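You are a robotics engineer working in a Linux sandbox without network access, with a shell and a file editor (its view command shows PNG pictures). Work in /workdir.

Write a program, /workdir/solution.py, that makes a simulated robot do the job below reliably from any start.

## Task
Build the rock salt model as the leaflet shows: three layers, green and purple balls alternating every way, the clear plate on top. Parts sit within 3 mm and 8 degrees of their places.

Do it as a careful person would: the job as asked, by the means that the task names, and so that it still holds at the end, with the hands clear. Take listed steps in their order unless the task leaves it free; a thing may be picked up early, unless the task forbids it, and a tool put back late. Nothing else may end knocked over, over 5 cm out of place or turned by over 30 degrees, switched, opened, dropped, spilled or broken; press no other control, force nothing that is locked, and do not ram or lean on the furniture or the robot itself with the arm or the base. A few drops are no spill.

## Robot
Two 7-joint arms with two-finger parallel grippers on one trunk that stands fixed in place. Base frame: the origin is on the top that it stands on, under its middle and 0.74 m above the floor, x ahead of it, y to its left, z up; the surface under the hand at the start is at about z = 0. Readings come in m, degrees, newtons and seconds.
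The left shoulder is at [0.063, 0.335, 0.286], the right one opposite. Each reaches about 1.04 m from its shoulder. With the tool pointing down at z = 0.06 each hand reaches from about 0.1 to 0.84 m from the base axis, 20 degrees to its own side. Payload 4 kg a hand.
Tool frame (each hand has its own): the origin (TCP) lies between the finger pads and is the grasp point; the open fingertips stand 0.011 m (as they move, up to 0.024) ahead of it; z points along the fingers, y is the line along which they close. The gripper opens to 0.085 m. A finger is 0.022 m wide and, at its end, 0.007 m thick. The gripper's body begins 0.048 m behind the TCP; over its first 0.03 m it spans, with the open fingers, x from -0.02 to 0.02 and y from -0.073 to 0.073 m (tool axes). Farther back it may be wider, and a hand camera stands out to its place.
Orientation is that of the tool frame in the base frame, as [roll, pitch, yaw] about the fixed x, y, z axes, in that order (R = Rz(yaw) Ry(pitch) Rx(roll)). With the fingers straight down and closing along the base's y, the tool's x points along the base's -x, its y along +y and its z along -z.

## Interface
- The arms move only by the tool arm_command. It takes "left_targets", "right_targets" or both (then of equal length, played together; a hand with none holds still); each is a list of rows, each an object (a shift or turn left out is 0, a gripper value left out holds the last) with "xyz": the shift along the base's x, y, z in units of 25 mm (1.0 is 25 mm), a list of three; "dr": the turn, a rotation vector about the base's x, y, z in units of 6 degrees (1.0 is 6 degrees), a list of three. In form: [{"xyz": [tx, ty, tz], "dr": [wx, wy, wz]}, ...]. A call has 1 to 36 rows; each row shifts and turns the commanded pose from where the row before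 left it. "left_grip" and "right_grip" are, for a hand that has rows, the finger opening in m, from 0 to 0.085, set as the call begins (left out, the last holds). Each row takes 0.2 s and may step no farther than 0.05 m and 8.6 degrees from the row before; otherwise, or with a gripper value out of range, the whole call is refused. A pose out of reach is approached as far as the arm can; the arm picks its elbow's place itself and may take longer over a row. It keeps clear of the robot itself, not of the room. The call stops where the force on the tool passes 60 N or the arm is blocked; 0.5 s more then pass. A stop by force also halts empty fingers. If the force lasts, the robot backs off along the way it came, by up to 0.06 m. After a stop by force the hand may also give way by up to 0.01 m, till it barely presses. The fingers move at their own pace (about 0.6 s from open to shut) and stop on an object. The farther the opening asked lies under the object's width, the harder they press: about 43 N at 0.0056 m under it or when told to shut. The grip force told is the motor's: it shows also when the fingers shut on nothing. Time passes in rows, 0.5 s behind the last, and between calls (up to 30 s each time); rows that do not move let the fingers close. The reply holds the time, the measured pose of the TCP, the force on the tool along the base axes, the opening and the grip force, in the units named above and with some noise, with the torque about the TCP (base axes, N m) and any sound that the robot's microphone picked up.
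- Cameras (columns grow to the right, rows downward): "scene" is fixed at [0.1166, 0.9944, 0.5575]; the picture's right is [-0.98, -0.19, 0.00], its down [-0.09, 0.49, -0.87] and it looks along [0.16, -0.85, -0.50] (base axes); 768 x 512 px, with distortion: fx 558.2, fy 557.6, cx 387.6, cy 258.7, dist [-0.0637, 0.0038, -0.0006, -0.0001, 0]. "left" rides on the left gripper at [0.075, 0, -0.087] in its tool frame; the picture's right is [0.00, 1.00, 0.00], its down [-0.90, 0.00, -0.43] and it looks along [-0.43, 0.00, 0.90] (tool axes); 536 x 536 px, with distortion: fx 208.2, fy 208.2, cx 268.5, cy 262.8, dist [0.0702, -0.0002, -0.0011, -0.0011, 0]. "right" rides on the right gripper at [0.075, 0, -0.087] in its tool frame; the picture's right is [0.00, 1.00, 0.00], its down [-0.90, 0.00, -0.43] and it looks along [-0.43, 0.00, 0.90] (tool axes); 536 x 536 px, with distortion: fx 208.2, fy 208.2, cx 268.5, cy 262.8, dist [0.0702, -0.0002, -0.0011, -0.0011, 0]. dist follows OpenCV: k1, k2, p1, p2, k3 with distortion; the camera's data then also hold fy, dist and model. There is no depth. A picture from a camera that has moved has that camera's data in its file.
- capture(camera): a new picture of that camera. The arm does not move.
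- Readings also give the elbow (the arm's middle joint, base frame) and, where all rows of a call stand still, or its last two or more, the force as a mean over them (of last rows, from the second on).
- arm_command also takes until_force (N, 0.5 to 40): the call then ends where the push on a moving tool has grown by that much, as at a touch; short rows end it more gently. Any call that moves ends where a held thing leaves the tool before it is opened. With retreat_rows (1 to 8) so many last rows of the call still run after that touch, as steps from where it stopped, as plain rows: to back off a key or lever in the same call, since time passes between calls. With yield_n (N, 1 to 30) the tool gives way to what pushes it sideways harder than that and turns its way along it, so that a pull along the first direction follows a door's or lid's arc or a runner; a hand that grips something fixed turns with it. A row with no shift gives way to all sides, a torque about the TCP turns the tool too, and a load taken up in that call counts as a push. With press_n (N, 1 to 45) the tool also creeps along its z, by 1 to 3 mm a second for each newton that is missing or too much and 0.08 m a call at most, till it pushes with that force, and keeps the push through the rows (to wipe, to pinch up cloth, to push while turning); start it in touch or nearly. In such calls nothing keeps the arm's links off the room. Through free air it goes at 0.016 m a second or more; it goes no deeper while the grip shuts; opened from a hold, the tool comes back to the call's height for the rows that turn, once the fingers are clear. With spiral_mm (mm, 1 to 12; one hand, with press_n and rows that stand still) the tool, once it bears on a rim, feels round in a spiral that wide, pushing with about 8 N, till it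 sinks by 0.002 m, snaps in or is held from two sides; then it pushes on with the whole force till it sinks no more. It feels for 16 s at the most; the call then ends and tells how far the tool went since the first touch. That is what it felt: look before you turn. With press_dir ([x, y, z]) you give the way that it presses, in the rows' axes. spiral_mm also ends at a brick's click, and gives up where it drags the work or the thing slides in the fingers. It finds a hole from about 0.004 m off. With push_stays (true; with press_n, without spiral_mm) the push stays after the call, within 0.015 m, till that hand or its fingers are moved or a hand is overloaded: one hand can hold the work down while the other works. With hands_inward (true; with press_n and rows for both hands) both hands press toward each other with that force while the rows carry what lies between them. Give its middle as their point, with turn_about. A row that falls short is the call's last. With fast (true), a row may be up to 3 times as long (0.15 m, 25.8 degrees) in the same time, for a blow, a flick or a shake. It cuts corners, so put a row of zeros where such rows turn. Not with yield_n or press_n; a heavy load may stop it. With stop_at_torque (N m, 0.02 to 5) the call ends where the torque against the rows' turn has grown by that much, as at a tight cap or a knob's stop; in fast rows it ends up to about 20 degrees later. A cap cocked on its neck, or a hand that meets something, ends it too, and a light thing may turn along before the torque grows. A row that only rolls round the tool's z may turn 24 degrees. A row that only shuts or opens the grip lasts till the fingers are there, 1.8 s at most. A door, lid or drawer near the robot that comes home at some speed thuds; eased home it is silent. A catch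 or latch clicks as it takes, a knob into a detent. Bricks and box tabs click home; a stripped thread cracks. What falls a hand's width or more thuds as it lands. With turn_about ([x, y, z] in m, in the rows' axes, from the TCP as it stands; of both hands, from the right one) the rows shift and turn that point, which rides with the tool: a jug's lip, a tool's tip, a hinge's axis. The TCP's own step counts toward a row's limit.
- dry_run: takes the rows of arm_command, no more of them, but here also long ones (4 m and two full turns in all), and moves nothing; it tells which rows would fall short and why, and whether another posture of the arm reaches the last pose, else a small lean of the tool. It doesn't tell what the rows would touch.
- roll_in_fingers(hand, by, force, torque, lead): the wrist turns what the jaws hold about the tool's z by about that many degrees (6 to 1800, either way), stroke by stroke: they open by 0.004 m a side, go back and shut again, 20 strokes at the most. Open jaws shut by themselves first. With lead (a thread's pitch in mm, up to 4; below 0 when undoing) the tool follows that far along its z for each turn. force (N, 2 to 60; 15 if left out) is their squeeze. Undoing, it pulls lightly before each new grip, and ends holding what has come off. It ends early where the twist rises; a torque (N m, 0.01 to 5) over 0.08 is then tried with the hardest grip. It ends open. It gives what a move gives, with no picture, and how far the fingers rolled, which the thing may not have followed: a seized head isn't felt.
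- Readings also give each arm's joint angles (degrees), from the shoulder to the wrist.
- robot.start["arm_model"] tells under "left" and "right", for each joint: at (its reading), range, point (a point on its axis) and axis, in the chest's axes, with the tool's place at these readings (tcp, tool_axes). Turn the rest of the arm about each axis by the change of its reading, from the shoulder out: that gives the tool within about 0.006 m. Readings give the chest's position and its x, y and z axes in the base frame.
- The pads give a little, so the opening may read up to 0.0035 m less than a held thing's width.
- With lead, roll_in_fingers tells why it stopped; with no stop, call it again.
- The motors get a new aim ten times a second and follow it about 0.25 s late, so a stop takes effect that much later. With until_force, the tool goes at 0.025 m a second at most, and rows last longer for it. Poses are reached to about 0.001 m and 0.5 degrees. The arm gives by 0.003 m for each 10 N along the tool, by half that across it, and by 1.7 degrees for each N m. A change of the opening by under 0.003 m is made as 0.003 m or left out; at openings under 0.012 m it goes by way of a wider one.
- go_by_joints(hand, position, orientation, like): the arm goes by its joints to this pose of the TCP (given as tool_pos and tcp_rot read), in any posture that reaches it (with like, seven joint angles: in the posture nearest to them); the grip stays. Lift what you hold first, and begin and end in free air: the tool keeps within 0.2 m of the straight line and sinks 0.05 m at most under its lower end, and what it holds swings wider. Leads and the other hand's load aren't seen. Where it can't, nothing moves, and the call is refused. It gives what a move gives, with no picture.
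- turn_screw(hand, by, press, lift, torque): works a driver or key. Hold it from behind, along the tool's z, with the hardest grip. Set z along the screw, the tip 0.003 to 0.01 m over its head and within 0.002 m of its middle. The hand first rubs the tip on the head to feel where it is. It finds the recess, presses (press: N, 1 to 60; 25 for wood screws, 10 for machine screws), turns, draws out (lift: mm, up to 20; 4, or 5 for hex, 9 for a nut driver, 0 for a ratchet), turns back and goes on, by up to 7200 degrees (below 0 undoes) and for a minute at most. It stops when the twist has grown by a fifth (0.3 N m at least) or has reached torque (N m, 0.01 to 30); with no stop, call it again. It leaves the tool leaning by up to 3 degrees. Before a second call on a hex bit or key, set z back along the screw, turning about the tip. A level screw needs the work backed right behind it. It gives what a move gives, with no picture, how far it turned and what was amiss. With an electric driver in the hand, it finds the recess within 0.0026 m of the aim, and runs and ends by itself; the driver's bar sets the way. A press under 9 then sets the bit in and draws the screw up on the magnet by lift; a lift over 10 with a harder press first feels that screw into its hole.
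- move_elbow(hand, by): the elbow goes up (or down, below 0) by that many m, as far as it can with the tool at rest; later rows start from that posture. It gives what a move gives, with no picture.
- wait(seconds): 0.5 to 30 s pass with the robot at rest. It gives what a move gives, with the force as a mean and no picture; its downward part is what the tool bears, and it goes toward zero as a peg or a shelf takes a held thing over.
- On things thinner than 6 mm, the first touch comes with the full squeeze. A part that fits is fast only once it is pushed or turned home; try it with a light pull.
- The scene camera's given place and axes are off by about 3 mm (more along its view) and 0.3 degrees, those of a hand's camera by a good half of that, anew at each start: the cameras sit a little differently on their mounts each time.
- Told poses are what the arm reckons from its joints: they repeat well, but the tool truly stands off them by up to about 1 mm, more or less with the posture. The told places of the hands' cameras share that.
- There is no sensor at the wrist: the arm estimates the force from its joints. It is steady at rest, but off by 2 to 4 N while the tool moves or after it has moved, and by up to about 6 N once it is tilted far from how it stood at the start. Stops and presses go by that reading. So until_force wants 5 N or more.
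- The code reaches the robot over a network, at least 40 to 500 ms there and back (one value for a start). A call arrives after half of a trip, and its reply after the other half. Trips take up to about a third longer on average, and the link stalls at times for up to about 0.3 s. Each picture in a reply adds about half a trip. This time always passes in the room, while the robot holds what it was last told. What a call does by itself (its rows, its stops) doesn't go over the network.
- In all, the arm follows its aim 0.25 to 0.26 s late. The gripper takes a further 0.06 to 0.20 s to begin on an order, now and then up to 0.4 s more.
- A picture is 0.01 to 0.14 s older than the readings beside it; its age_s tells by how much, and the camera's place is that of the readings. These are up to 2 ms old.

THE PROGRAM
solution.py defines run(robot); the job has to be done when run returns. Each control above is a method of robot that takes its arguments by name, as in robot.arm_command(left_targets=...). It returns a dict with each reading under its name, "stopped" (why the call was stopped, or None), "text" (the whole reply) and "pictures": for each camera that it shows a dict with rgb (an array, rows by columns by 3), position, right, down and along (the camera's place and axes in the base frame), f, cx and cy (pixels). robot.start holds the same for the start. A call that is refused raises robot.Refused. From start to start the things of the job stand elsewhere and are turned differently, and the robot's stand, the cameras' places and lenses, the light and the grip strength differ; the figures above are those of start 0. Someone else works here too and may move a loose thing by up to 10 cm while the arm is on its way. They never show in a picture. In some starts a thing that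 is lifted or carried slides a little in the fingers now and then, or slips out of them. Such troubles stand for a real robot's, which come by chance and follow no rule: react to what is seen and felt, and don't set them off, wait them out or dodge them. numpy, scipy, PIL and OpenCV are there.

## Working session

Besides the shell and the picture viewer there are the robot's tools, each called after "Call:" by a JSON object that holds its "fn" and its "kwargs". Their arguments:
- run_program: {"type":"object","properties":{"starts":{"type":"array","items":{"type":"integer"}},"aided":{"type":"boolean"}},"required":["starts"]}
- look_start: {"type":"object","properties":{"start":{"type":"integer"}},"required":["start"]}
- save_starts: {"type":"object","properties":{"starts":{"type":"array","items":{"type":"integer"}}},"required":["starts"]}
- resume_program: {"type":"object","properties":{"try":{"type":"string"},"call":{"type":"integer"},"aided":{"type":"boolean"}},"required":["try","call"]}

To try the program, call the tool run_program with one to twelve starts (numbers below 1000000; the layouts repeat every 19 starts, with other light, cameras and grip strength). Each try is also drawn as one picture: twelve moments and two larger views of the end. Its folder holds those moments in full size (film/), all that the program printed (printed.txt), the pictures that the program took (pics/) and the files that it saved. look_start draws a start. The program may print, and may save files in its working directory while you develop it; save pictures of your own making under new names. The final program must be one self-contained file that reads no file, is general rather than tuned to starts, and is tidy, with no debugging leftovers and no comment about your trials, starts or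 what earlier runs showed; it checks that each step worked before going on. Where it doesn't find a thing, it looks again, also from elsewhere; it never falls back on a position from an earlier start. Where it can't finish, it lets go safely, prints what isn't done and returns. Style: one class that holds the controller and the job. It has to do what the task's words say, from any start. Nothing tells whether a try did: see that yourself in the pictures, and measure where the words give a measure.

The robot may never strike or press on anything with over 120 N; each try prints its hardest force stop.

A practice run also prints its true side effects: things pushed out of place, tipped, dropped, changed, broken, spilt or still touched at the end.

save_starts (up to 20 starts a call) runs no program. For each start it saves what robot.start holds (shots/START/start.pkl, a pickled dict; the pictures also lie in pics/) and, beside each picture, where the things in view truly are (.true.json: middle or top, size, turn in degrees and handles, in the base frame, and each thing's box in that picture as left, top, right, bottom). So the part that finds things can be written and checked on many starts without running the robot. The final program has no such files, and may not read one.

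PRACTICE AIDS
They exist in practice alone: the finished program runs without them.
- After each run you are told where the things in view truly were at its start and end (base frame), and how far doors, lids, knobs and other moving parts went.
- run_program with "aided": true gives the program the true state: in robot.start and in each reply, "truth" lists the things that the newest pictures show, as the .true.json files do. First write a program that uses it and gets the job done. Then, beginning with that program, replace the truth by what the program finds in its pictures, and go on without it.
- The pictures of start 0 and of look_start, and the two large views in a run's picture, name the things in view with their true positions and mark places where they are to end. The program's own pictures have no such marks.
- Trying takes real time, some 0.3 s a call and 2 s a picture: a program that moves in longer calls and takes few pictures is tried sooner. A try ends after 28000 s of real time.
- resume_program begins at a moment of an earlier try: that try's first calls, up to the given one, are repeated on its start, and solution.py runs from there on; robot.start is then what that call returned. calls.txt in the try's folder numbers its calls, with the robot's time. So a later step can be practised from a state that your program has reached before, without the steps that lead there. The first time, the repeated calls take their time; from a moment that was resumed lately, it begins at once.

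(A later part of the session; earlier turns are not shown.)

```bash
cd /workdir && sed -n 1,520p src/f_job.py
```

```text
# ---------------------------------------------------------------- the controller and the job

class RockSaltBuilder:
    """Works with one hand at a time, and keeps a model of the table that each picture brings up to date."""

    def __init__(self, robot):
        self.robot, self.state = robot, robot.start
        self.arms = {hand: arm_geometry(robot.start, hand) for hand in HANDS}
        self.biases = {hand: reading_bias(robot.start, hand) for hand in HANDS}
        self.mounts = {}
        self.hand = None
        self.held = None  # the part in the hand, in the tool frame
        self.leaflet = self.base = None
        self.boards, self.loose, self.setbacks = [], [], []
        self.stacks, self.capped = np.zeros(4, int), False
        self.unsure = True  # whether the whole table wants looking over

    # ------------------------------------------------------------ the job

    def run(self):
        try:
            for hand in sorted(HANDS, key=lambda hand: -abs(self.pose(hand)[1])):
                self.take_over(hand)
            self.build()
            self.park()
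        except self.robot.Refused as refusal:
            print("The robot refused a move:", refusal)
        if self.capped:
            print("The model is built.")
        else:
            print(f"Not done: {4 * LAYERS - self.stacks.sum()} balls and the top plate are not on the rods.")

    def build(self):
        idle = 0  # rounds since a part last went on the rods
        while not self.capped and idle < PATIENCE:
            placed = self.stacks.sum()
            if self.unsure:
                self.survey(TOURS[idle % len(TOURS)])
            plans = [self.plan_grasp(part) for part in self.loose if part.kind in self.wanted()]
            plan = min(filter(None, plans), key=lambda plan: plan.cost, default=None)
            if not plan:
                self.unsure, idle = True, idle + 2
            elif self.pick(plan):
                self.install()
                self.put_down()
            idle = 0 if self.stacks.sum() > placed else idle + 1

    def open_rods(self, kind):
        """The rods on which the layer being built still lacks a ball of that colour."""
        layer = self.stacks.min()
        return [rod for rod in range(4) if self.stacks[rod] == layer < LAYERS and colour_at(rod, layer) == kind]

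    def wanted(self):
        return [] if self.capped else [colour for colour in COLOURS if self.open_rods(colour)] or ["plate"]

    def pick(self, plan):
        """Takes a part up, measuring it anew from above, from close by and from between the fingers."""
        part = plan.part
        self.take_over(plan.hand)
        if not self.travel(raised(drawn_back(plan.pose, HOVER), TRANSIT), grip=2 * RADIUS[part.kind] + GAP):
            return self.give_way(plan)
        view = self.look()
        self.take_stock([view], around(part.centre, 0.2))
        views = [view.whole]
        if not any(other is part for other in self.loose) or not self.measure(part, views):
            self.forget(part)
            return False
        fresh = self.plan_grasp(part, like=plan)
        if not fresh or fresh.cost > plan.cost + 0.5:
            return False
        if not self.go(drawn_back(fresh.pose, HOVER), still=2):
            return self.give_way(plan)
        views.append(self.look().whole)
        fresh = self.measure(part, views) and self.plan_grasp(part, like=plan)
        if not (fresh and self.go(drawn_back(fresh.pose, HOVER)) and self.ease_to(fresh.pose)):
            return self.give_way(plan)
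        aim = grip_point(part)
        views.append(self.look().whole)
        if not self.measure(part, views) or np.linalg.norm(grip_point(part) - aim) > 0.006:
            return self.give_way(plan)
        self.align(shifted(fresh.pose, grip_point(part) - aim))
        self.grasp(part)
        if self.holding() and self.go(shifted(self.pose(), 0.02 * UP), step=0.01):
            self.go(raised(self.pose(), TRANSIT))
        return self.holding() or self.give_way(plan)

    def install(self):
        """Lowers the part in the hand over its rod or rods, lets it go, and sees that it sits."""
        plan, misses = None, 0
        for _ in range(2 * len(NUDGES)):
            plan = self.held and (plan and self.plan_install(like=plan) or self.plan_install())
            if not plan or misses == len(NUDGES) or not self.travel(plan.over):
                return
            view = self.look()
            self.measure_held(view)
            if self.locate_base([view], around(self.base.centre, 0.2)):
                self.recount([view], (1,))
            elif not self.search_base():
                self.unsure = True
                return
            plan = self.holding() and self.plan_install(like=plan)
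            if not plan or not near(plan.over, self.pose(), 0.004, 4.0):
                continue
            nudge = spin(plan.over[3]) @ [*NUDGES[misses], 0.0]
            self.align(shifted(plan.over, nudge))
            if self.thread(plan, nudge):
                self.release()
                return self.confirm(plan)
            misses += 1

    def thread(self, plan, nudge):
        """Lowers the part gently; if it does not go over the rod, takes it back up."""
        start = self.pose()
        down = self.go(shifted(plan.pose, nudge), step=0.004, careful=True)
        for _ in range(2):
            if not down and self.holding() and self.pose()[2] < plan.over[2] - 0.026:
                down = self.go(make_pose(at_height(self.pose(), plan.pose[2]), *plan.pose[3:]), step=0.003, careful=True)
        if not self.held or not self.holding():
            return True
        if down or self.pose()[2] < plan.pose[2] + (0.002 if plan.rod is None else 0.02):
            base = fit_base(self.look(), self.base, self.stacks)
            if base and apart(base.centre, self.base.centre) < 0.006:
                self.base = base
                return True
        self.go(raised(self.pose(), start[2]), step=0.01)
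        return False

    def confirm(self, plan):
        """Looks at the model from a little aside to see whether the part just released is on it."""
        above = raised(self.pose(), TRANSIT)
        self.go(shifted(self.pose(), 0.03 * UP), step=0.01)
        asides = np.array([[shifted(above, level(above[3]) * step)] for step in (0.05, 0.025, 0.0)])
        best, _ = cheapest(self.arms[self.hand], asides, np.array([0.0, 0.3, 0.6]), gripper_spheres(WIDE), self.solids())
        self.go(above)
        self.go(above if best is None else asides[best, 0], grip=WIDE, still=2)
        view = self.look()
        if plan.rod is None:
            self.capped = self.shows_plate(view)
            seated = self.capped
        else:
            more = self.stacks + (np.arange(4) == plan.rod)
            base = fit_base(view, self.base, more) or self.base
            seated = shows_more(view, base, self.stacks, plan.rod) > 0
            self.stacks = more if seated else self.stacks
        self.unsure = self.unsure or not seated
        print(f"{plan.kind}: {'in place' if seated else 'not seen in place'}")

    def put_down(self):
        """Stands what is still in the hand on a free spot, from where it can be taken from straight above."""
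        for _ in range(6):
            plan = self.held and self.plan_put_down()
            if not plan:
                break
            if self.travel(raised(plan.pose, TRANSIT)):
                view = self.look()
                self.measure_held(view)
                self.take_stock([view], around(plan.spot, 0.2))
                fresh = self.plan_put_down(like=plan)
                if fresh and self.lower(fresh.pose):
                    self.loose.append(self.carried())
                    self.release()
                    return self.withdraw()
            self.setbacks.append(Bag(point=plan.spot, heading=plan.pose[3], hand=self.hand))
            self.go(raised(self.pose(), TRANSIT))
        if self.holding():
            self.let_go()

    def let_go(self):
        """Lowers the part in the hand till it touches something, and leaves it there."""
        self.travel(self.station(*TOURS[0][0]))
        self.lower(make_pose(at_height(self.pose(), 0.03), self.pose()[3]))
        self.release()
        self.withdraw()
        self.unsure = True

    def lower(self, pose):
        """Brings the part straight down to that pose; tells whether nothing was in its way."""
        if (self.go(raised(pose, TRANSIT)) and self.go(shifted(pose, 0.07 * UP), still=1)
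                and self.ease_to(shifted(pose, 0.008 * UP))):
            self.go(pose, step=0.002, careful=True)
        return self.holding() and near(self.pose(), pose, 0.005, 3.0)

    def give_way(self, plan):
        """Backs off from a grasp that went wrong, and makes the same grasp less attractive."""
        self.setbacks.append(Bag(point=plan.part.centre, heading=plan.pose[3], hand=plan.hand))
        self.withdraw()
        return False

    def forget(self, part):
        self.loose = [other for other in self.loose if other is not part]

    # ------------------------------------------------------------ plans

    def solids(self, hand=None, without=None):
        """What that hand has to keep clear of."""
        hand = hand or self.hand
        far_shoulder = self.arms[OTHER[hand]].shoulder
        capsules = self.robot_capsules(hand) + [(far_shoulder, far_shoulder, 0.11)]
        slabs = [(board, BOARD_HALF, BOARD_TOP) for board in self.boards]
        for board in self.boards:
            capsules += [(peg, peg + PEG_TOP * UP, 0.003) for peg in board.centre + PEGS @ spin(board.yaw).T]
        if self.base:
            slabs.append((self.base, BASE_HALF + 0.001, BASE_TOP))
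            for rod, foot in enumerate(rod_feet(self.base)):
                capsules.append((foot, foot + (ROD_TOP - ROD_RADIUS) * UP, ROD_RADIUS))
                capsules += [(seat(self.base, rod, layer),) * 2 + (RADIUS[colour_at(rod, layer)],) for layer in range(self.stacks[rod])]
        for part in self.loose:
            if part is not without:
                capsules += part_capsules(part)
            elif part.kind == "plate":
                slabs.append((Bag(centre=part.centre, yaw=bearing(part.axes[:, 0])), PLATE_HALF, PLATE_THICK - 0.002))
        return Bag(capsules=capsules, slabs=slabs, leaflet=self.leaflet)

    def robot_capsules(self, hand):
        """The stand, the shoulders, and the other arm as it is parked while that hand works."""
        capsules = [(np.zeros(3), 0.07 * UP, 0.055), (np.array([-0.035, 0, 0.1]), np.array([-0.135, 0, 0.7]), 0.03)]
        for arm in self.arms.values():
            capsules += [(at_height(arm.shoulder, 0.0), arm.shoulder, 0.055), (arm.shoulder, arm.shoulder, 0.072)]
        idle = OTHER[hand]
        parked = self.station(*PARK, idle)
        limb = posture(self.arms[idle], parked)
        elbow = np.array(self.state[idle + "_elbow"]) if near(self.pose(idle), parked, 0.02, 10.0) else limb.elbow
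        joints = [self.arms[idle].shoulder, elbow, limb.wrist, parked[:3]]
        return capsules + [(a, b, 0.07) for a, b in zip(joints, joints[1:])]

    def reluctance(self, hand, point, headings):
        """The cost of trying again where, and how, it went wrong before."""
        return sum((apart(point, setback.point) < 0.02)
                   * (0.1 + (setback.hand == hand) * (0.15 + 0.4 * (np.abs(wrap(headings - setback.heading)) < 25)))
                   for setback in self.setbacks)

    def plan_grasp(self, part, like=None):
        """The best hand and pose to grip a part with; given an earlier plan, the best that resembles it."""
        point = grip_point(part)
        poses, costs = grasps(part, like and like.pose)
        if not len(poses):
            return None
        hovers = drawn_back(poses, HOVER)
        routes = np.stack([poses, drawn_back(poses, HOVER / 3), hovers, raised(hovers, 0.16), raised(hovers, TRANSIT),
                           shifted(poses, 0.02 * UP), shifted(poses, 0.07 * UP), raised(poses, TRANSIT)], 1)
        plans = []
        for hand in [like.hand] if like else HANDS:
            here, arm = self.pose(hand), self.arms[hand]
            effort = (self.reluctance(hand, point, poses[:, 3]) + np.abs(wrap(poses[:, 3] - here[3])) / 900
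                      + 0.3 * apart(point, here[:3]) + 0.3 * (hand != self.hand) + (apart(self.base.centre, arm.shoulder) > 0.68))
            best, cost = cheapest(arm, routes, costs + effort, open_hand(part.kind), self.solids(hand, without=part))
            if best is not None:
                plans.append(Bag(part=part, hand=hand, pose=poses[best], cost=cost))
        return min(plans, key=lambda plan: plan.cost, default=None)

    def placing(self, points, axes):
        """Tool poses that bring the part in the hand to those points with those axes."""
        turns = axes @ self.held.axes.T
        return pose_of(points - turns @ self.held.centre, turns)

    def plan_install(self, like=None):
        kind, base = self.held.kind, self.base
        if angle_between(self.held.axes[:, 2], -UP) > 15:
            return None
        if kind == "plate":
            options = [(None, turn, at_height(base.centre, PLATE_SEAT + 0.0003), 0.0) for turn in range(0, 360, 90)]
        else:
            low = LOWEST - self.held.centre[2]
            options = [(rod, turn, np.maximum(seat(base, rod, self.stacks[rod]) + 0.001 * UP, [-1, -1, low]),
                        0.5 * abs(wrap(turn - 45 - 90 * rod)) / 180) for rod in self.open_rods(kind) for turn in range(0, 360, 15)]
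        options = [option for option in options if not like or option[:2] == (like.rod, like.turn)]
        if not options:
            return None
        rods, turns, points, costs = zip(*options)
        poses = self.placing(np.array(points), spin(base.yaw + np.array(turns)))
        rise = ROD_TOP + 0.015 + (0.0 if kind == "plate" else SLEEVE_HALF) - np.array(points)[:, 2:]
        routes = np.stack([shifted(poses, k * rise * UP) for k in (0, 0.3, 0.6, 1)], 1)
        best, _ = cheapest(self.arms[self.hand], routes, np.array(costs), open_hand(kind), self.solids())
        return None if best is None else Bag(kind=kind, rod=rods[best], turn=turns[best], pose=poses[best], over=routes[best, -1])

    def plan_put_down(self, like=None):
        kind, solids = self.held.kind, self.solids()
        spots = np.array([like.spot] if like else [[x, y, 0.0] for x in np.arange(0.18, 0.45, 0.03) for y in np.arange(-0.45, 0.46, 0.03)])
        room = distances(spots + 0.012 * UP, solids) - (0.06 if kind == "plate" else 0.035)
        reach = np.array([apart(spots, arm.shoulder) for arm in self.arms.values()])
        usable = (room > 0) & (reach.min(0) > 0.18) & (np.abs(reach - 0.45) < 0.18).any(0)
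        if kind == "plate":
            rests = [(np.eye(3), 0.0, 0.0)]
        else:
            rests = [(np.eye(3), SLEEVE_HALF, 0.0)] + [(part_axes(level(way), level(90.0)), RADIUS[kind], 3.0) for way in (0.0, 180.0)]
        options = [(spot, yaw, k, cost + 12 * max(0.035 - free, 0)) for spot, free in zip(spots[usable], room[usable])
                   for yaw in ([like.yaw] if like else np.arange(0.0, 360.0, 20.0))
                   for k, (_, _, cost) in enumerate(rests) if not like or k == like.rest]
        if not options:
            return None
        spots, yaws, ways, costs = map(np.array, zip(*options))
        axes, heights = (np.array([rest[k] for rest in rests])[ways] for k in (0, 1))
        poses = self.placing(spots + (heights[:, None] - 0.0005) * UP, spin(yaws) @ axes)
        away = drawn_back(poses, 0.04)
        routes = np.stack([poses, shifted(poses, 0.03 * UP), shifted(poses, 0.09 * UP), raised(poses, TRANSIT), away, raised(away, TRANSIT)], 1)
        costs = costs + self.reluctance(self.hand, spots, poses[:, 3]) + 0.5 * apart(spots, self.pose()[:3]) + 0.2 * np.abs(wrap(poses[:, 3] - self.pose()[3])) / 180
        best, _ = cheapest(self.arms[self.hand], routes, costs, open_hand(kind), solids)
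        return None if best is None else Bag(spot=spots[best], yaw=yaws[best], rest=ways[best], pose=poses[best])

    def plan_travel(self, goal, heights=(HIGH,)):
        """The shortest way to a pose high over the table that the arm can follow without touching anything."""
        arm, here, solids = self.arms[self.hand], self.pose(), self.solids()
        twist = self.joints()[6] * arm.twist_sign
        carried = np.vstack([gripper_spheres(self.width()), *([part_spheres(self.held)] if self.held else [])])
        best = None, np.inf
        for z in heights:
            for turns in (-360, 0, 360):
                end = make_pose(goal[:3], here[3] + wrap(goal[3] - here[3]) + turns, *goal[4:])
                a, b = raised(here, z), raised(end, z)
                for middle in (line(a, b), swing(arm, a, b)):
                    path = np.vstack([line(here, a)[:-1] if a[2] > here[2] else middle[:0], middle, line(b, end)[1:] if b[2] > end[2] else middle[:0]])
                    limb = posture(arm, path)
                    if abs(np.unwrap(limb.twist[::-1], period=360)[-1] - twist) > 180:
                        continue
                    centres, radii = limb_spheres(arm, path, carried)
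                    gaps, slack = (distances(centres, solids) - radii).min(1), ease(limb)
                    cost = (len(path) + 2e4 * max(min(0.012, gaps[0], gaps[-1]) - gaps.min(), 0)
                            + 5 * max(min(0, slack[0], slack[-1]) - slack.min(), 0))
                    if cost < best[1]:
                        best = path, cost
        return best[0]

    # ------------------------------------------------------------ seeing

    def look(self):
        """A picture from the hand at work, in which the robot, the leaflet and the held part count as unseen."""
        picture = self.robot.capture(camera=self.hand)["pictures"][self.hand]
        whole = mounted(make_view(picture, self.pose(), self.width()), self.mounts.get(self.hand, np.zeros(6)))
        held = [(a, b, radius + 0.003) for a, b, radius in part_capsules(self.carried())] if self.held else []
        view = hiding(whole, self.robot_capsules(self.hand) + held)
        view.hand, view.whole = self.hand, whole
        if self.leaflet:
            paint(view, view.clear, leaflet_face(self.leaflet), 0)
        return view

    def survey(self, tour):
        """Looks the whole table over with both hands, and builds the model of it anew."""
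        views = []
        for hand in self.hands():
            self.take_over(hand)
            for station in tour:
                self.travel(self.station(*station), grip=WIDE)
                views.append(self.look())
        leaflet = spot_leaflet([hiding(view.whole, self.robot_capsules(view.hand)) for view in views])
        self.leaflet = max(filter(None, [leaflet, self.leaflet]), key=lambda found: found.score, default=None)
        for view in views if self.leaflet else ():
            paint(view, view.clear, leaflet_face(self.leaflet), 0)
        self.loose = []
        if not (self.take_stock(views, AREA) and self.leaflet):
            self.loose = []
            return
        nearest = min(HANDS, key=lambda hand: apart(self.base.centre, self.arms[hand].shoulder))
        for hand in self.hands():
            if hand not in self.mounts:
                self.take_over(hand)
                self.calibrate([view for view in views if view.hand == hand])
            elif hand == nearest:
                self.take_over(hand)
                self.inspect()
        self.unsure = False

    def circle(self):
        """Pictures of the base from three sides."""
        shoulder, views = self.arms[self.hand].shoulder, []
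        azimuth, reach = bearing(self.base.centre - shoulder), apart(self.base.centre, shoulder)
        above = at_height(shoulder + level(azimuth) * np.clip(reach, 0.25, 0.62), TRANSIT)
        for turn in (-120.0, 0.0, 120.0):
            self.travel(make_pose(above, azimuth + SIDE[self.hand] * turn))
            views.append(self.look())
        return views

    def calibrate(self, views):
        """Finds how the camera sits on the hand, from pictures of the base taken from several sides."""
        for _ in range(2):
            views += self.circle()
            self.locate_base(views[-1:], around(self.base.centre, 0.2))
            bases = [fit_base(view, self.base, self.stacks) for view in views]
            agreeing = [view for view, base in zip(views, bases) if base and apart(base.centre, self.base.centre) < 0.012]
            if len(agreeing) >= 4:
                self.mounts[self.hand] = fit_mount(agreeing, self.base, self.stacks).x[3:]
                return

    def inspect(self):
        """Sees what is on the rods: a part that slipped from the fingers may have fallen into place."""
        views = self.circle()
        if self.locate_base(views, around(self.base.centre, 0.2)):
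            self.capped = self.stacks.min() == LAYERS and sum(map(self.shows_plate, views)) >= 2
            if not self.capped:
                self.recount(views, (1, -1))

    def recount(self, views, changes):
        """Makes these changes to the count of balls on any rod, where the pictures clearly ask for it."""
        for rod, change in product(range(4), changes):
            other = self.stacks + change * (np.arange(4) == rod)
            if 0 <= other[rod] <= LAYERS:
                evidence = sum(shows_more(view, self.base, np.minimum(self.stacks, other), rod) for view in views)
                if change * evidence > 0.45 * np.sqrt(len(views)):
                    self.stacks = other

    def locate_base(self, views, area):
        """Measures the base where it was, or else seeks it in that area; tells whether it was seen."""
        def guesses():
            yield from [self.base] if self.base else []
            for place in spot_bases(views, area):
                yaw = self.base.yaw if self.base else place.yaw
                for turn in sorted(wrap(place.yaw - yaw + 90.0 * np.arange(4)), key=abs)[:2]:
                    yield Bag(centre=place.centre, yaw=yaw + turn)

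        for guess in guesses():
            for view in sorted(views, key=lambda view: -np.mean([exposure(view, foot) for foot in rod_feet(guess)]))[:2]:
                base = fit_base(view, guess, self.stacks)
                if base:
                    self.base = base
                    self.loose = [part for part in self.loose if apart(rod_feet(base), part.centre).min() > 0.015]
                    return True
        return False

    def search_base(self):
        """Looks for the base from higher up, towards several sides."""
        here = self.pose()
        azimuth = bearing(here[:3] - self.arms[self.hand].shoulder)
        for turn in (0.0, 120.0, -120.0):
            self.travel(make_pose(at_height(here, HIGH), azimuth + turn))
            if self.locate_base([self.look()], AREA):
                return True
        return False

    def take_stock(self, views, area):
        """Brings the model up to date inside that area; tells whether the base was seen."""
        def best_view(point):
            return max(views, key=lambda view: exposure(view, point))

        base_seen = self.locate_base(views, area)
        for place in spot_boards(views, area):
            others = [board for board in self.boards if apart(board.centre, place.centre) > 0.105]
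            board = fit_board(best_view(place.centre), place)
            if board or len(others) == len(self.boards):
                self.boards = others + [board or place]
        if self.base:
            rods = [(foot + BASE_TOP * UP, foot + top * UP, radius) for foot in rod_feet(self.base)
                    for top, radius in ((BASE_TOP, DOT_RADIUS + 0.004), (ROD_TOP, 0.005))]
            views = [hiding(view, rods + stack_capsules(self.base, self.stacks)) for view in views]
        for kind in RADIUS:
            places = spot_plates(views, area) if kind == "plate" else spot_balls(views, kind, area)
            for part in [part for part in self.loose if part.kind == kind]:
                view = best_view(part.centre)
                seen_at = on_ray(view, part.centre, PLATE_THICK if kind == "plate" else SLEEVE_HALF)
                others = [place for place in places if apart(place.centre, seen_at) > 0.01]
                in_sight = exposure(view, part.centre) > 0.7 and (np.abs(part.centre[:2] - area.mean(0)) < np.ptp(area, axis=0) / 2 - 0.04).all()
                if len(others) == len(places) and in_sight and not self.measure(part, [view]):
                    self.forget(part)
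                places = others
            for place in places:
                z = self.support(place.centre) if kind == "plate" else SLEEVE_HALF
                part = Bag(kind=kind, centre=at_height(place.centre, z), axes=spin(place.yaw))
                if self.measure(part, [best_view(part.centre)]):
                    self.loose = [other for other in self.loose if other.kind != kind or apart(other.centre, part.centre) > 0.018] + [part]
        return base_seen

    def support(self, point):
        """The height of the surface under a point."""
        return max([top for slab, half, top in self.solids().slabs
                    if (np.abs((point - slab.centre) @ spin(slab.yaw))[:2] < half).all()], default=0.0)

    def measure(self, part, views):
        """Places a loose part by pictures, of which the last is the closest; tells whether it is there."""
        view = views[-1]
        if part.kind == "plate":
            fit = fit_plate([view], part.centre, part.axes, [0.005, 0.005, 1e-5, 0.01, 0.01, 8], (7, 4, 2))
            if fit.share < 0.5 or fit.count < 30 or not shows_knob(view, fit.centre, fit.axes):
                return False
            part.centre, part.axes = fit.centre, fit.axes
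            return True
        fit = fit_sphere([view], part.kind, part.centre, [0.008] * 3, (7, 3))
        if fit.share < 0.5 or fit.count < 10:
            return False
        axis = fit_axis(view, part.kind, fit.centre, UP)
        if axis[2] > 0.8:
            axis = UP
        height = SLEEVE_HALF if axis is UP else RADIUS[part.kind]
        z = fit_sphere(views, part.kind, fit.centre, [0.008] * 3, (4, 2), axis).centre[2]
        centre = min((on_ray(view, fit.centre, floor + height) for floor in (0.0, BOARD_TOP, BASE_TOP)),
                     key=lambda centre: ((centre[2] - z) / 0.006) ** 2 + 4 * (abs(self.support(centre) + height - centre[2]) > 0.001))
        part.centre = fit_sphere(views[-2:], part.kind, centre, [0.003, 0.003, 1e-5], (2,), axis).centre
        part.axes = part_axes(axis, level(bearing(axis) + 90.0))
        return True

    def measure_held(self, view):
        """Sees whether the part has slid or turned between the fingers."""
        part, pose = self.held, self.pose()
        axes = tool_axes(pose).T
        view = Bag(**{**vars(view.whole), "origin": axes @ (view.origin - pose[:3]), "axes": axes @ view.axes})
        fit = fit_held(Bag(**vars(view)), part)
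        if fit and part.kind == "plate":
            part.centre, part.axes = fit.centre, fit.axes
        elif fit:
            part.centre = fit.centre
            part.axes = held_axes(fit_axis(view, part.kind, fit.centre, part.axes[:, 2]))
        return fit

    def shows_plate(self, view):
        seat_centre = at_height(self.base.centre, PLATE_SEAT)
        fit = fit_plate([view], seat_centre, spin(self.base.yaw), [0.002, 0.002, 0.002, 2, 2, 2], (6, 3, 2))
        return bool(fit.share > 0.35 and np.linalg.norm(fit.centre - seat_centre) < 0.006)

    # ------------------------------------------------------------ moving

    def pose(self, hand=None):
        hand = hand or self.hand
        return shifted(read_pose(self.state, hand), self.biases[hand])

    def width(self):
        return self.state[self.hand + "_width"]

    def joints(self):
        return self.state[self.hand + "_joint angles"]

    def hands(self):
```

```bash
cd /workdir && sed -n 520,640p src/f_job.py; cat dev/debug.py dev/ld.py dev/sum.sh; cat /tmp/ed.py; cat build.sh
```

```text
    def hands(self):
        """Both hands, the one at work first."""
        return self.hand, OTHER[self.hand]

    def station(self, x, y, z, heading, hand=None):
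        side = SIDE[hand or self.hand]
        return make_pose([x, y * side, z], heading * side)

    def follow(self, path, grip=None, still=0, careful=False):
        """Plays a path, then that many rows at rest; tells whether the hand got to its end."""
        turns = Rotation.from_matrix(tool_axes(path))
        shifts, spins = np.diff(path[:, :3], axis=0) / 0.025, (turns[1:] * turns[:-1].inv()).as_rotvec(degrees=True) / 6
        rows = [{"xyz": shift.tolist(), "dr": turn.tolist()} for shift, turn in zip(shifts, spins)]
        rows += [{"xyz": [0.0, 0.0, 0.0]}] * still
        options = {"until_force": TOUCH} if careful else {}
        if grip is not None:
            options[self.hand + "_grip"] = float(grip)
        for first in range(0, len(rows), 36):
            self.state = self.robot.arm_command(**{self.hand + "_targets": rows[first:first + 36]}, **options)
            if self.state["stopped"] or not near(self.pose(), path[min(first + 36, len(path) - 1)], 0.01, 5.0):
                return False
        return True

    def go(self, goal, step=0.035, **options):
        here = self.pose()
        return self.follow(line(here, make_pose(goal[:3], here[3] + wrap(goal[3] - here[3]), *goal[4:]), step), **options)

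    def align(self, goal):
        """Takes out what is left between the measured pose and the goal."""
        for tolerance in (0.0006, 0.001):
            if not near(self.pose(), goal, tolerance, 0.7):
                self.go(goal, still=1)

    def ease_to(self, goal):
        """Moves slowly, stopping at a touch. The force reading is noisy, so a first stop is tried once more."""
        for _ in range(2):
            if self.go(goal, step=0.005, still=1, careful=True) or near(self.pose(), goal, 0.002, 2.0):
                return True
        return False

    def travel(self, goal, grip=None):
        """Takes the hand over the table to a pose; tells whether it got there, with room left in its joints."""
        loaded = bool(self.held)
        for heights in (0.0, 0.27, HIGH), (0.27, HIGH), (HIGH,):
            self.unwind()
            arrived = self.follow(self.plan_travel(goal, heights if self.leaflet and self.base else (HIGH,)), grip=grip, still=2)
            if loaded and not self.holding():
                return False
            if arrived and abs(self.joints()[0]) < 135:
                return True
            if not arrived and self.pose()[2] > ROD_TOP + 0.02:
                homeward = level(bearing(self.station(*PARK) - self.pose()))
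                self.go(shifted(self.pose(), 0.04 * homeward))
        return False

    def unwind(self):
        """Turns a wound-up shoulder back, at the reach where its first and third joints lie in line."""
        if abs(self.joints()[0]) < 125 and abs(self.joints()[2]) < 80:
            return
        arm = self.arms[self.hand]
        upper, fore, tool = arm.links
        reach = np.sqrt(fore ** 2 - (arm.shoulder[2] + upper - HIGH - tool) ** 2)
        self.follow(self.plan_travel(make_pose(at_height(arm.shoulder + reach * level(0.0), HIGH), self.pose()[3])))
        self.state = self.robot.move_elbow(hand=self.hand, by=0.3)
        with suppress(self.robot.Refused):
            self.state = self.robot.go_by_joints(hand=self.hand, position=self.state[self.hand + "_tool_pos"],
                                                 orientation=self.state[self.hand + "_tcp_rot"], like=[0, 0, 0, *self.joints()[3:]])

    def withdraw(self):
        """Takes the open hand back the way it came, and up."""
        if self.pose()[2] < TRANSIT - 0.03:
            self.go(drawn_back(self.pose(), 0.04), step=0.012)
        self.go(raised(self.pose(), TRANSIT))

    def park(self):
        self.travel(self.station(*PARK), grip=None if self.held else WIDE)

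    def take_over(self, hand):
        """Makes that hand the one at work, with the other out of its way."""
        if self.hand not in (None, hand):
            self.park()
        self.hand = hand

        self.follow(np.array([self.pose()] * 2), grip=opening, still=3)

    def release(self):
        if self.held:
            self.set_grip(2 * RADIUS[self.held.kind] + GAP)
        self.held = None

    def grasp(self, part):
        """Shuts the fingers on a part, which then rides with the tool."""
        self.set_grip(2 * RADIUS[part.kind] - SQUEEZE)
        self.forget(part)
        pose = self.pose()
        axes = tool_axes(pose).T
        self.held = Bag(kind=part.kind, centre=axes @ (part.centre - pose[:3]) * [1, 0, 1], axes=axes @ part.axes)
        if part.kind != "plate":
            self.held.axes = held_axes(self.held.axes[:, 2])

    def carried(self):
        """The part in the hand, in the base frame."""
        pose = self.pose()
        axes = tool_axes(pose)
        return Bag(kind=self.held.kind, centre=pose[:3] + axes @ self.held.centre, axes=axes @ self.held.axes)

    def holding(self):
        """Whether the part is still between the fingers; if it is gone, the table wants looking over."""
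        if self.held and (abs(self.width() - 2 * RADIUS[self.held.kind] + 0.001) > 0.004 or "left the" in (self.state["stopped"] or "")):
            print(f"{self.held.kind}: not held")
            self.release()
            self.unsure = True
        return bool(self.held)


def run(robot):
    RockSaltBuilder(robot).run()


# ---- development logging
import builtins, pickle, time as _time, traceback
_f = open("log.txt", "w")
np.set_printoptions(suppress=True, linewidth=250, precision=4)
def log(*a): builtins.print(*a, file=_f, flush=True)
def print(*a): log("SAY", *a); ("in place" not in str(a) or "not" in str(a)) and builtins.print(*a)
def _fmt(v):
    if isinstance(v, Bag): return "{" + " ".join(f"{k}={_fmt(x)}" for k, x in vars(v).items() if k in ("kind","hand","pose","cost","rod","turn","centre","yaw","rest","part")) + (" ax=%s"%np.round(v.axes[:,2],2) if hasattr(v,"kind") and hasattr(v,"axes") else "") + "}"
    if isinstance(v, np.ndarray): return "[" + " ".join("%.4f" % x if abs(x) < 1 else "%.1f" % x for x in v.ravel()[:9]) + "]"
    if isinstance(v, float): return "%.3f" % v
    return str(v)
class _Robot:
    def __init__(s, r): s.r = r; s.start = r.start; s.Refused = r.Refused; s.calls = 0; s.n = 0
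    def __getattr__(s, k):
        def f(**a):
            if s.n > 260: raise RuntimeError("picture budget")
            s.calls += 1; o = getattr(s.r, k)(**a)
            if k == "capture":
                b = s.b; s.n += 1; h = a["camera"]; pic = dict(o["pictures"][h]); rgb = pic.pop("rgb")
                cv2.imwrite(f"c{s.n:03d}.png", rgb[..., ::-1])
                pickle.dump(dict(pic=pic, hand=h, tag=[x.name for x in traceback.extract_stack()][-3], truth=o.get("truth"), state={k: v for k, v in b.state.items() if k not in ("pictures", "truth")},
                                 world={k: getattr(b, k) for k in ("mounts","biases","held","leaflet","base","boards","loose","stacks","hand")}), open(f"c{s.n:03d}.pkl", "wb"))
                s.truth = o.get("truth"); log(f"  #{s.calls} pic {s.n}")
            return o
        return f
class Debug(RockSaltBuilder):
    def follow(s, path, grip=None, still=0, careful=False):
        ok = super().follow(path, grip, still, careful); o = s.state; h = s.hand
        e = s.pose() - path[-1]; e[3] = wrap(e[3]); q = posture(s.arms[h], path[-1])
        log(f"  #{s.robot.calls} t{o['t']:.0f}", h[0], "c" if careful else "m", len(path) - 1, _fmt(path[-1]), "err", np.round(e[:3] * 1000, 1), np.round(e[3:], 1), "F", o[h + "_force"], "w", o[h + "_width"],
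            "J", np.round(o[h + "_joint angles"]).astype(int), "de %.2f" % np.linalg.norm(o[h + "_elbow"] - q.elbow), "" if ok else "FAIL " + str(o["stopped"] or [l for l in o["text"].split("\n") if "out of reach" in l])[:190])
        return ok
def _wrap(name, after):
    base = getattr(RockSaltBuilder, name)
    def f(s, *a, **k):
        r = base(s, *a, **k); after(s, r, *a, **k); return r
    setattr(Debug, name, f)
def _true(s, part):
    T = [t for t in getattr(s.robot, "truth", None) or [] if part.kind in t["name"]]
    if not T: return ""
    t = min(T, key=lambda t: np.linalg.norm(t["centre"] - part.centre)); return "true-est %s tilt %s" % (np.round((t["centre"] - part.centre) * 1000, 1), t["tilt"])
_caller = lambda: traceback.extract_stack()[-4].name
_wrap("measure", lambda s, r, p, v: (_caller() == "pick") and log("measure", r, _fmt(p), _true(s, p)))
_wrap("measure_held", lambda s, r, v: log("held", _fmt(s.held), "sh %.2f n %d" % (r.share, r.count) if r else "UNSEEN", _true(s, s.carried())))
_wrap("grasp", lambda s, r, p: log("hold", _fmt(s.held)))
_wrap("locate_base", lambda s, r, v, a: log("base", r, _fmt(s.base)))
_wrap("survey", lambda s, r, t: log("SURVEY", _fmt(s.leaflet), _fmt(s.base), *map(_fmt, s.boards), "\n   ", "\n    ".join(map(_fmt, s.loose)), "\n", s.mounts))
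_wrap("plan_install", lambda s, r, like=None: (not like or not r) and log("plan_install", _fmt(r)))
_wrap("plan_put_down", lambda s, r, like=None: log("plan_put_down", _fmt(r)))
_wrap("inspect", lambda s, r: log("INSPECT", s.stacks, s.capped))
_unwind = RockSaltBuilder.unwind
def _u(s):
    j = s.joints(); _unwind(s); j != s.joints() and log("UNWIND", j, s.joints())
Debug.unwind = _u
_recount = RockSaltBuilder.recount
def _r(s, *a):
    j = s.stacks.copy(); _recount(s, *a); (j != s.stacks).any() and log("RECOUNT", j, s.stacks)
Debug.recount = _r
_wrap("give_way", lambda s, r, p: log("GIVE WAY"))
_wrap("thread", lambda s, r, p, n: log("thread" if r else "MISS", n))
_pick = RockSaltBuilder.pick
Debug.pick = lambda s, plan: (log("PICK", _fmt(plan), s.stacks), _pick(s, plan))[1]
_more = shows_more
def shows_more(*a):
    r = _more(*a); traceback.extract_stack()[-2].name == "confirm" and log("shows_more %.2f" % r); return r
def run(robot):
    r = _Robot(robot); r.b = Debug(r)
    try: r.b.run()
    except Exception: log(traceback.format_exc()); raise
    log("END calls", r.calls, "pics", r.n, "cpu %.0f" % _time.process_time())
import sys,time,glob,pickle; sys.path.insert(0,'/workdir/dev')
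from data import *
exec(''.join(open(f).read() for f in sorted(glob.glob('/workdir/src/[a-z]_*.py'))))
np.set_printoptions(precision=2,suppress=True,linewidth=200)
_st={}
def load(run,n):
    f=glob.glob('/workdir/runs/%s/c%03d.pkl'%(run,n))[0]; d=pickle.load(open(f,'rb')); d['pic']['rgb']=cv2.imread(f[:-4]+'.png')[...,::-1].copy()
    k=int(f.split('/')[-2].split('start')[1])%19
    if k not in _st: _st[k]=pickle.load(open('/workdir/shots/%d/start.pkl'%k,'rb'))
    b=RockSaltBuilder(Bag(start=_st[k],capture=lambda camera:{'pictures':{camera:d['pic']}})); b.state=d['state']; d.setdefault('world',{'hand':d['hand']}); vars(b).update(d['world']); b.biases=d['world'].get('biases') or {h:np.zeros(3) for h in HANDS}
    v=b.look(); v.d=d; v.rgb=d['pic']['rgb']; return b,v
def frames(run,tag=''):
    for f in sorted(glob.glob('/workdir/runs/%s/c[0-9]*.pkl'%run)):
        if tag in pickle.load(open(f,'rb'))['tag']: yield f.split('/')[-2],int(f.split('/')[-1][1:-4])
def true(v,name,near=None):
    T=[t for t in v.d['truth'] or [] if name in t['name']]
    return min(T,key=lambda t:0 if near is None else np.linalg.norm(t['centre']-near)) if T else None
def overlay(v,point,H,S,parts=(),reach=2,gain=1.0,pts=None):
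    uv=project(v,point); im=crop(np.clip(v.rgb*float(gain),0,255).astype(np.uint8),uv,H,S); P=lambda q:tuple(np.round((q-uv+H)*S-.5).astype(int))
    for p in parts:
        e=find_edges(*p,reach)
        for q,qq,ok,ex in zip(project(p[0],p[1]),e.pixels,e.found,e.exposed):
            if q[0]<-5e3: continue
            cv2.circle(im,P(q),1,(255,0,0) if ex else (0,0,255),-1)
            if ok: cv2.circle(im,P(qq),1,(255,255,0),-1)
    if pts is not None:
        for q in project(v,pts): cv2.circle(im,P(q),1,(0,255,255),-1)
    return im
RUNS=[r.split('/')[-1] for r in sorted(glob.glob('/workdir/runs/00[56]*'))]
#!/bin/sh
# one line per run
for d in /workdir/runs/$1*; do f=$d/log.txt; echo "$(basename $d) $(tail -1 $f | cut -c1-40) picks $(grep -c ^PICK $f) giveway $(grep -c '^GIVE' $f) miss $(grep -c ^MISS $f) put $(grep -c '^plan_put' $f) surveys $(grep -c ^SURVEY $f) unseen $(grep -c UNSEEN $f) nobase $(grep -c '^base False' $f) lost $(grep -c 'not held' $f) minshow $(grep ^shows_more $f | awk '{print $2}' | sort -n | head -1)"; done
import re
A,B,C,D,F=['/workdir/src/%s.py'%n for n in ('a_head','b_vision','c_fits','d_space','f_job')]
def sub(path, old, new, count=1):
    s=open(path).read(); assert s.count(old)>=1, (path, old[:60]); assert count==0 or s.count(old)==count, (s.count(old), old[:60]); open(path,'w').write(s.replace(old,new))
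def method(name, new, path=F, indent='    '):
    s=open(path).read()
    m=re.search(r'^%sdef %s\(.*?(?=^(?:%sdef |%s# ---|def |class )|\Z)'%(indent,name,indent,indent), s, re.S|re.M); assert m, name
    gap=m[0][len(m[0].rstrip('\n')):]
    open(path,'w').write(s[:m.start()]+(new.strip('\n')+gap if new else '')+s[m.end():])
def function(path,name,new): method(name,new,path,'')
#!/bin/sh
cd /workdir; cat src/[a-z]_*.py > solution.py; [ "$1" = d ] && cat dev/debug.py >> solution.py; python -m pyflakes solution.py 2>/dev/null; python -c "import ast;ast.parse(open('solution.py').read())"; wc -l solution.py
```

```bash
cd /workdir && cat src/b_vision.py
```

```text
# ---------------------------------------------------------------- pictures

def project(view, points):
    """Pixels of base-frame points; what lies behind the camera falls far outside the picture."""
    local = (points - view.origin) @ view.axes
    depth = np.maximum(local[..., 2], 1e-3)
    x, y = local[..., 0] / depth, local[..., 1] / depth
    k1, k2, p1, p2, k3 = view.dist
    r2 = np.minimum(x * x + y * y, 6.0)
    radial = 1 + r2 * (k1 + r2 * (k2 + r2 * k3))
    bent = np.stack([x * radial + 2 * p1 * x * y + p2 * (r2 + 2 * x * x),
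                     y * radial + 2 * p2 * x * y + p1 * (r2 + 2 * y * y)], -1)
    pixels = bent * np.diag(view.lens)[:2] + view.lens[:2, 2]
    return np.where(((local[..., 2] > 0.01) & (r2 < 6.0))[..., None], pixels, -1e4)


def rays(view, pixels):
    flat = cv2.undistortPointsIter(np.asarray(pixels, float).reshape(-1, 1, 2), view.lens, view.dist, None, None,
                                   (cv2.TERM_CRITERIA_COUNT, 20, 0))[:, 0]
    return unit(np.c_[flat, np.ones(len(flat))] @ view.axes.T)


def sample(image, pixels):
    """The picture's values at those pixels, zero outside it."""
    flat = pixels.reshape(-1, 2).astype(np.float32)
    padded = np.resize(flat, (len(flat) // 512 + 1, 512, 2))
    values = cv2.remap(image, padded, None, cv2.INTER_LINEAR)
    return values.reshape(-1, *image.shape[2:])[:len(flat)].reshape(pixels.shape[:-1] + image.shape[2:])


def outline(view, centre, radius, count=32):
    """Points on a sphere's rim as the camera sees it, and the outward directions there."""
    sight = centre - view.origin
    sine = min(radius / np.linalg.norm(sight), 0.9)
    outward = ring(unit(sight), count) * np.sqrt(1 - sine ** 2) - unit(sight) * sine
    return centre + radius * outward, outward


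def paint(view, canvas, points, value):
    """Fills the convex hull of the points as the camera sees it."""
    pixels = project(view, points)
    pixels = pixels[pixels[:, 0] > -5e3]
    if len(pixels) > 2:
        cv2.fillConvexPoly(canvas, cv2.convexHull(np.round(pixels * 8).astype(np.int32)), value, shift=3)


def paint_capsule(view, canvas, start, end, radius, value):
    stops = np.linspace(start, end, int(np.linalg.norm(end - start) / 0.05) + 2)
    rims = [outline(view, stop, radius, 20)[0] for stop in stops]
    for pair in zip(rims, rims[1:]):
        paint(view, canvas, np.vstack(pair), value)


def paint_post(view, canvas, foot, bottom, top, radius, value):
    rim = ring(UP, 20) * radius
    paint(view, canvas, np.vstack([at_height(foot, bottom) + rim, at_height(foot, top) + rim]), value)


def open_area(view, tool, width):
    """The part of the picture that the camera's own hand does not hide."""
    clear = np.ones(view.image.shape[:2], np.float32)
    clear[[0, 1, -2, -1]] = clear[:, [0, 1, -2, -1]] = 0
    for *centre, radius in gripper_spheres(width):
        if centre[2] > -0.09:
            paint(view, clear, outline(view, tool[:3] + tool_axes(tool) @ centre, radius + 0.001, 12)[0], 0)
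    clear[int(project(view, tool[:3] + tool_axes(tool) @ [0.02, 0, -0.053])[1]):] = 0
    return clear


def hiding(view, capsules):
    """A copy of the view in which whatever lies behind these capsules counts as unseen."""
    view = Bag(**{**vars(view), "clear": view.clear.copy()})
    for start, end, radius in capsules:
        paint_capsule(view, view.clear, start, end, radius, 0)
    return view


def exposure(view, point):
    """How well a point is seen: 0 if hidden, up to 1 from straight above."""
    return float(sample(view.clear, project(view, point[None]))[0] * unit(view.origin - point)[2])


def on_ray(view, point, z):
    """The point at height z that the camera sees in line with this one."""
    return view.origin + (point - view.origin) * (view.origin[2] - z) / (view.origin[2] - point[2])


def make_view(picture, tool, width):
    """A hand camera's picture, with its colours reckoned against the table's."""
    left, _, right = np.linalg.svd(np.column_stack([picture["right"], picture["down"], picture["along"]]))
    view = Bag(origin=np.array(picture["position"], float), axes=left @ right, dist=np.array(picture["dist"], float),
               lens=np.array([[picture["f"], 0, picture["cx"]], [0, picture["fy"], picture["cy"]], [0, 0, 1.0]]),
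               image=cv2.GaussianBlur(picture["rgb"].astype(np.float32), (0, 0), 0.7))
    view.told = view.origin, view.axes
    view.clear = open_area(view, tool, width)
    logs = np.log(view.image + 8)
    shades = np.dstack([logs[..., 1] - logs[..., 0], logs[..., 2] - logs[..., 1], logs.mean(2)])
    grid = np.argwhere(view.clear[::6, ::6] > 0) * 6
    sights = rays(view, grid[:, ::-1])
    ground = view.origin + sights * (view.origin[2] / np.maximum(-sights[:, 2:], 1e-3))
    bare = (np.abs(ground[:, :2] - [0.27, 0.02]) < [0.25, 0.54]).all(1)
    seen = shades[tuple(grid[bare if bare.sum() > 200 else ...].T)]
    seen = seen[seen[:, 2] >= np.percentile(seen[:, 2], 35)]
    greener, bluer, lighter = np.moveaxis(shades - np.median(seen, 0), 2, 0)
    view.tint = {"green": np.minimum(greener, (greener - bluer) / 2),
                 "purple": np.minimum((bluer - greener) / 2, 0.25 - greener),
                 "dark": -lighter, "pale": bluer + greener, "wood": -greener - 0.15 * bluer}
    return view


def mounted(view, mount):
    """Corrects the camera's told place by a shift and a turn along the camera's own axes."""
    origin, axes = view.told
    view.origin = origin + axes @ mount[:3]
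    view.axes = axes @ Rotation.from_rotvec(mount[3:]).as_matrix()
    return view


def find_edges(view, points, outward, tint, step, reach):
    """Seeks an edge across a model's contour where the tint falls outward by about that step or more."""
    pixels = project(view, points)
    normals = project(view, points + 1e-4 * outward) - pixels
    along = project(view, points + 1e-4 * np.cross(outward, unit(points - view.origin))) - pixels
    normals = unit(normals - unit(along) * dot(normals, unit(along))[:, None])
    offsets = np.arange(-reach - 2, reach + 2.25, 0.5)
    lines = pixels[:, None] + normals[:, None] * offsets[:, None]
    colours, tints, free = sample(view.image, lines), sample(view.tint[tint], lines), sample(view.clear, lines) > 0.99
    slope = np.linalg.norm(colours[:, 5:-3] - colours[:, 3:-5], axis=2)
    fall = np.clip((tints[:, :-8] - tints[:, 8:]) / step, 0, 1)
    peak = np.pad((slope[:, 1:-1] >= slope[:, :-2]) & (slope[:, 1:-1] >= slope[:, 2:]), ((0, 0), (1, 1)))
    score = np.sqrt(slope) * fall * peak * free[:, :-8] * free[:, 8:] * (1 - 0.4 * (offsets[4:-4] / reach) ** 2)
    rows, best = np.arange(len(pixels)), np.clip(score.argmax(1), 1, score.shape[1] - 2)
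    before, here, after = (slope[rows, best + k] for k in (-1, 0, 1))
    offset = offsets[4:-4][best] + 0.25 * (before - after) / np.minimum(before - 2 * here + after, -1e-6)
    found = (score[rows, best] > 0) & (fall[rows, best] > 0.5) & (here > 2.5)
    return Bag(pixels=pixels + normals * np.where(found, offset, 0)[:, None], normals=normals, found=found,
               exposed=free[:, len(offsets) // 2 - 4:len(offsets) // 2 + 5].all(1))


def misfit(view, points, edges):
    """How far, in pixels, the found edges lie outside the model's contour."""
    return dot(edges.pixels - project(view, points), edges.normals)[edges.found]


def settle(contours, start, spread, reaches):
    """Fits a model to its edges.

    contours(parameters) lists (view, points, outward directions, tint, step), and
    spread is how far each parameter may plausibly lie from its start. Returns the parameters,
    their uncertainty, and the share of the exposed contour that agrees with them.
    """
    start, spread = np.asarray(start, float), np.asarray(spread, float)
    scaled = np.zeros(len(start))
    for reach in reaches:
        edges = [find_edges(*part, reach) for part in contours(start + scaled * spread)]

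        def errors(x):
            parts = contours(start + x * spread)
            return np.concatenate([misfit(*part[:2], e) for part, e in zip(parts, edges)])

        for _ in range(4):
            now = errors(scaled)
            slopes = np.column_stack([(errors(scaled + 1e-3 * e) - now) / 1e-3 for e in np.eye(len(start))])
            weights = 1 / (1 + (now / max(0.35, reach / 6)) ** 2) / 0.7 ** 2
            normal = slopes.T @ (slopes * weights[:, None]) + np.eye(len(start))
            scaled = scaled - np.linalg.solve(normal, slopes.T @ (now * weights) + scaled)
    agreeing = np.sum(np.abs(errors(scaled)) < 0.8)
    return Bag(x=start + scaled * spread, sigma=np.sqrt(np.diag(np.linalg.inv(normal))) * spread, count=agreeing,
               share=agreeing / max(sum((e.exposed | e.found).sum() for e in edges), 1))


def slab_rim(view, centre, axes, half, thick, count=22):
    """The outline of a rectangular slab whose underside has that centre, as the camera sees it."""
    points, outward, half = [], [], np.resize(half, 5)
    for k, normal in enumerate(level(np.arange(4) * 90.0) @ axes.T):
        side = np.cross(axes[:, 2], normal)
        middle = centre + normal * half[k] + axes[:, 2] * thick
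        if dot(view.origin - middle, normal) > 0:
            middle = middle - axes[:, 2] * thick
        points.append(middle + side * np.linspace(-0.88, 0.88, count)[:, None] * half[k + 1])
        sight = np.cross(side, middle - view.origin)
        outward.append(np.tile(unit(sight) * np.sign(dot(sight, normal)), (count, 1)))
    return np.vstack(points), np.vstack(outward)


def disc_rim(view, centre, axis, radius, count):
    """The rim of a flat disc, with outward directions square to the line of sight."""
    spokes = ring(axis, count)
    points = centre + spokes * radius
    outward = unit(np.cross(np.cross(axis, spokes), points - view.origin))
    return points, outward * np.sign(dot(outward, spokes))[:, None]


# ---------------------------------------------------------------- flat things

def chart(views, z, shade, area, cell=0.003):
    """A map of the plane at height z: shade(view) averaged over the views, and how well each cell is seen."""
    xs, ys = np.arange(*area[:, 0], cell), np.arange(*area[:, 1], cell)
    points = np.stack([*np.meshgrid(xs, ys, indexing="ij"), np.full((len(xs), len(ys)), z)], -1)
    total, weight = np.zeros(points.shape[:2]), np.zeros(points.shape[:2])
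    for view in views:
        pixels = project(view, points)
        steep = sample(view.clear, pixels) * unit(view.origin - points)[..., 2] ** 4
        total += steep * sample(shade(view).astype(np.float32), pixels)
        weight += steep
    return Bag(value=total / np.maximum(weight, 1e-6), seen=np.minimum(weight / 0.03, 1), points=points, cell=cell)


def match_shape(plan, regions, size, yaws):
    """Scores a shape at each cell of a map. regions(u, v) lists (gain, mask) in the shape's own axes."""
    ticks = np.arange(-int(size / plan.cell), int(size / plan.cell) + 1) * plan.cell
    offsets = np.stack([*np.meshgrid(ticks, ticks, indexing="ij"), np.zeros((len(ticks),) * 2)], -1)
    layers = np.dstack([plan.value * plan.seen, plan.seen]).astype(np.float32)
    best, turn = np.full(plan.value.shape, -1.0), np.zeros(plan.value.shape)
    for yaw in yaws:
        score, cover = 0.0, 1.0
        for gain, mask in regions(offsets @ level(yaw), offsets @ level(yaw + 90.0)):
            means = cv2.filter2D(layers, -1, (mask / mask.sum()).astype(np.float32), borderType=cv2.BORDER_CONSTANT)
            score = score + gain * means[..., 0] / np.maximum(means[..., 1], 0.05)
            cover = np.minimum(cover, means[..., 1])
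        score = score * np.minimum(cover / 0.5, 1)
        turn, best = np.where(score > best, yaw, turn), np.maximum(score, best)
    return best, turn


def best_places(plan, score, turn, least, spacing, count):
    places, score = [], score.copy()
    while len(places) < count and score.max() > least:
        cell = np.unravel_index(score.argmax(), score.shape)
        places.append(Bag(centre=at_height(plan.points[cell], 0.0), yaw=float(turn[cell]), score=score[cell]))
        score[apart(plan.points, plan.points[cell]) < spacing] = -1
    return places


def slab_regions(half_u, half_v, inner, outer):
    def regions(u, v):
        beyond = np.maximum(np.abs(u) - half_u, np.abs(v) - half_v)
        return [(1, (beyond < 0) & (beyond > -inner)), (-1, (beyond > 0) & (beyond < outer))]
    return regions


def around(point, size):
    return np.array([point[:2] - size, point[:2] + size])


def spot_regions(inner, outer, gain):
    def regions(u, v):
        return [(1, np.hypot(u, v) < inner), (-gain, np.abs(np.hypot(u, v) - outer) < 0.004)]
    return regions


def spot_leaflet(views):
    """The middle of the leaflet's lower edge, or None; yaw is the bearing that it leans away to."""
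    def sheet(u, v):
        return [(1, (np.abs(u - 0.05) < 0.05) & (np.abs(v) < 0.18)), (-1, (np.abs(u + 0.04) < 0.03) & (np.abs(v) < 0.18))]

    def edge(u, v):
        return [(1, (np.abs(u) < 0.0035) & (np.abs(v) < LEAFLET_HALF))]

    plan = chart(views, 0.003, lambda view: np.clip(view.tint["pale"], -0.15, 0.3), AHEAD)
    paper, _ = match_shape(plan, sheet, 0.2, np.arange(-30.0, 31, 15))
    plan.value = np.clip(np.gradient(plan.value, axis=0) / 0.02, -1, 1) * cv2.erode(plan.seen, np.ones((5, 5)))
    plan.seen = np.ones_like(plan.seen)
    score, turn = match_shape(plan, edge, 0.22, np.arange(-40.0, 41, 1))
    return next(iter(best_places(plan, score * np.clip(paper / 0.06, 0, 1), turn, 0.65, 1.0, 1)), None)


def spot_boards(views, area):
    plan = chart(views, BOARD_TOP, lambda view: np.clip((view.tint["wood"] - 0.04) / 0.1, 0, 1), area)
    score, turn = match_shape(plan, slab_regions(*BOARD_HALF, 0.02, 0.012), 0.12, np.arange(0.0, 180, 3))
    return best_places(plan, score, turn, 0.45, 0.1, 2)


def spot_bases(views, area):
    plan = chart(views, BASE_TOP, lambda view: np.clip(view.tint["dark"], -0.5, 1.6) - 3 * np.clip(view.tint["wood"], 0, 0.3), area)
    score, turn = match_shape(plan, slab_regions(BASE_HALF, BASE_HALF, 0.015, 0.015), 0.12, np.arange(0.0, 90, 4))
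    return best_places(plan, score, turn, 0.15, 0.04, 4)


def spot_plates(views, area):
    plan = chart(views, 0.7 * KNOB_TOP, lambda view: np.clip(view.tint["dark"], -1.0, 1.5), area, 0.002)
    knob, _ = match_shape(plan, spot_regions(0.007, 0.024, 1), 0.035, [0.0])
    plan = chart(views, PLATE_THICK, lambda view: np.clip(view.tint["pale"], -0.05, 0.4) / 0.2 * (view.tint["green"] < 0.15),
                 area, 0.002)
    score, turn = match_shape(plan, slab_regions(PLATE_HALF, PLATE_HALF, 0.014, 0.012), 0.07, np.arange(0.0, 90, 6))
    return best_places(plan, np.minimum(score, 1) * np.clip(knob / 0.5, 0, 1), turn, 0.2, 0.04, 5)


def spot_balls(views, colour, area):
    radius = RADIUS[colour]
    plan = chart(views, SLEEVE_HALF, lambda view: np.clip((view.tint[colour] - 0.18) / 0.2, 0, 1), area, 0.002)
    score, turn = match_shape(plan, spot_regions(radius, 1.3 * radius + 0.008, 1.4), 0.04, [0.0])
    return best_places(plan, score, turn, 0.2, 1.7 * radius, 9)
```

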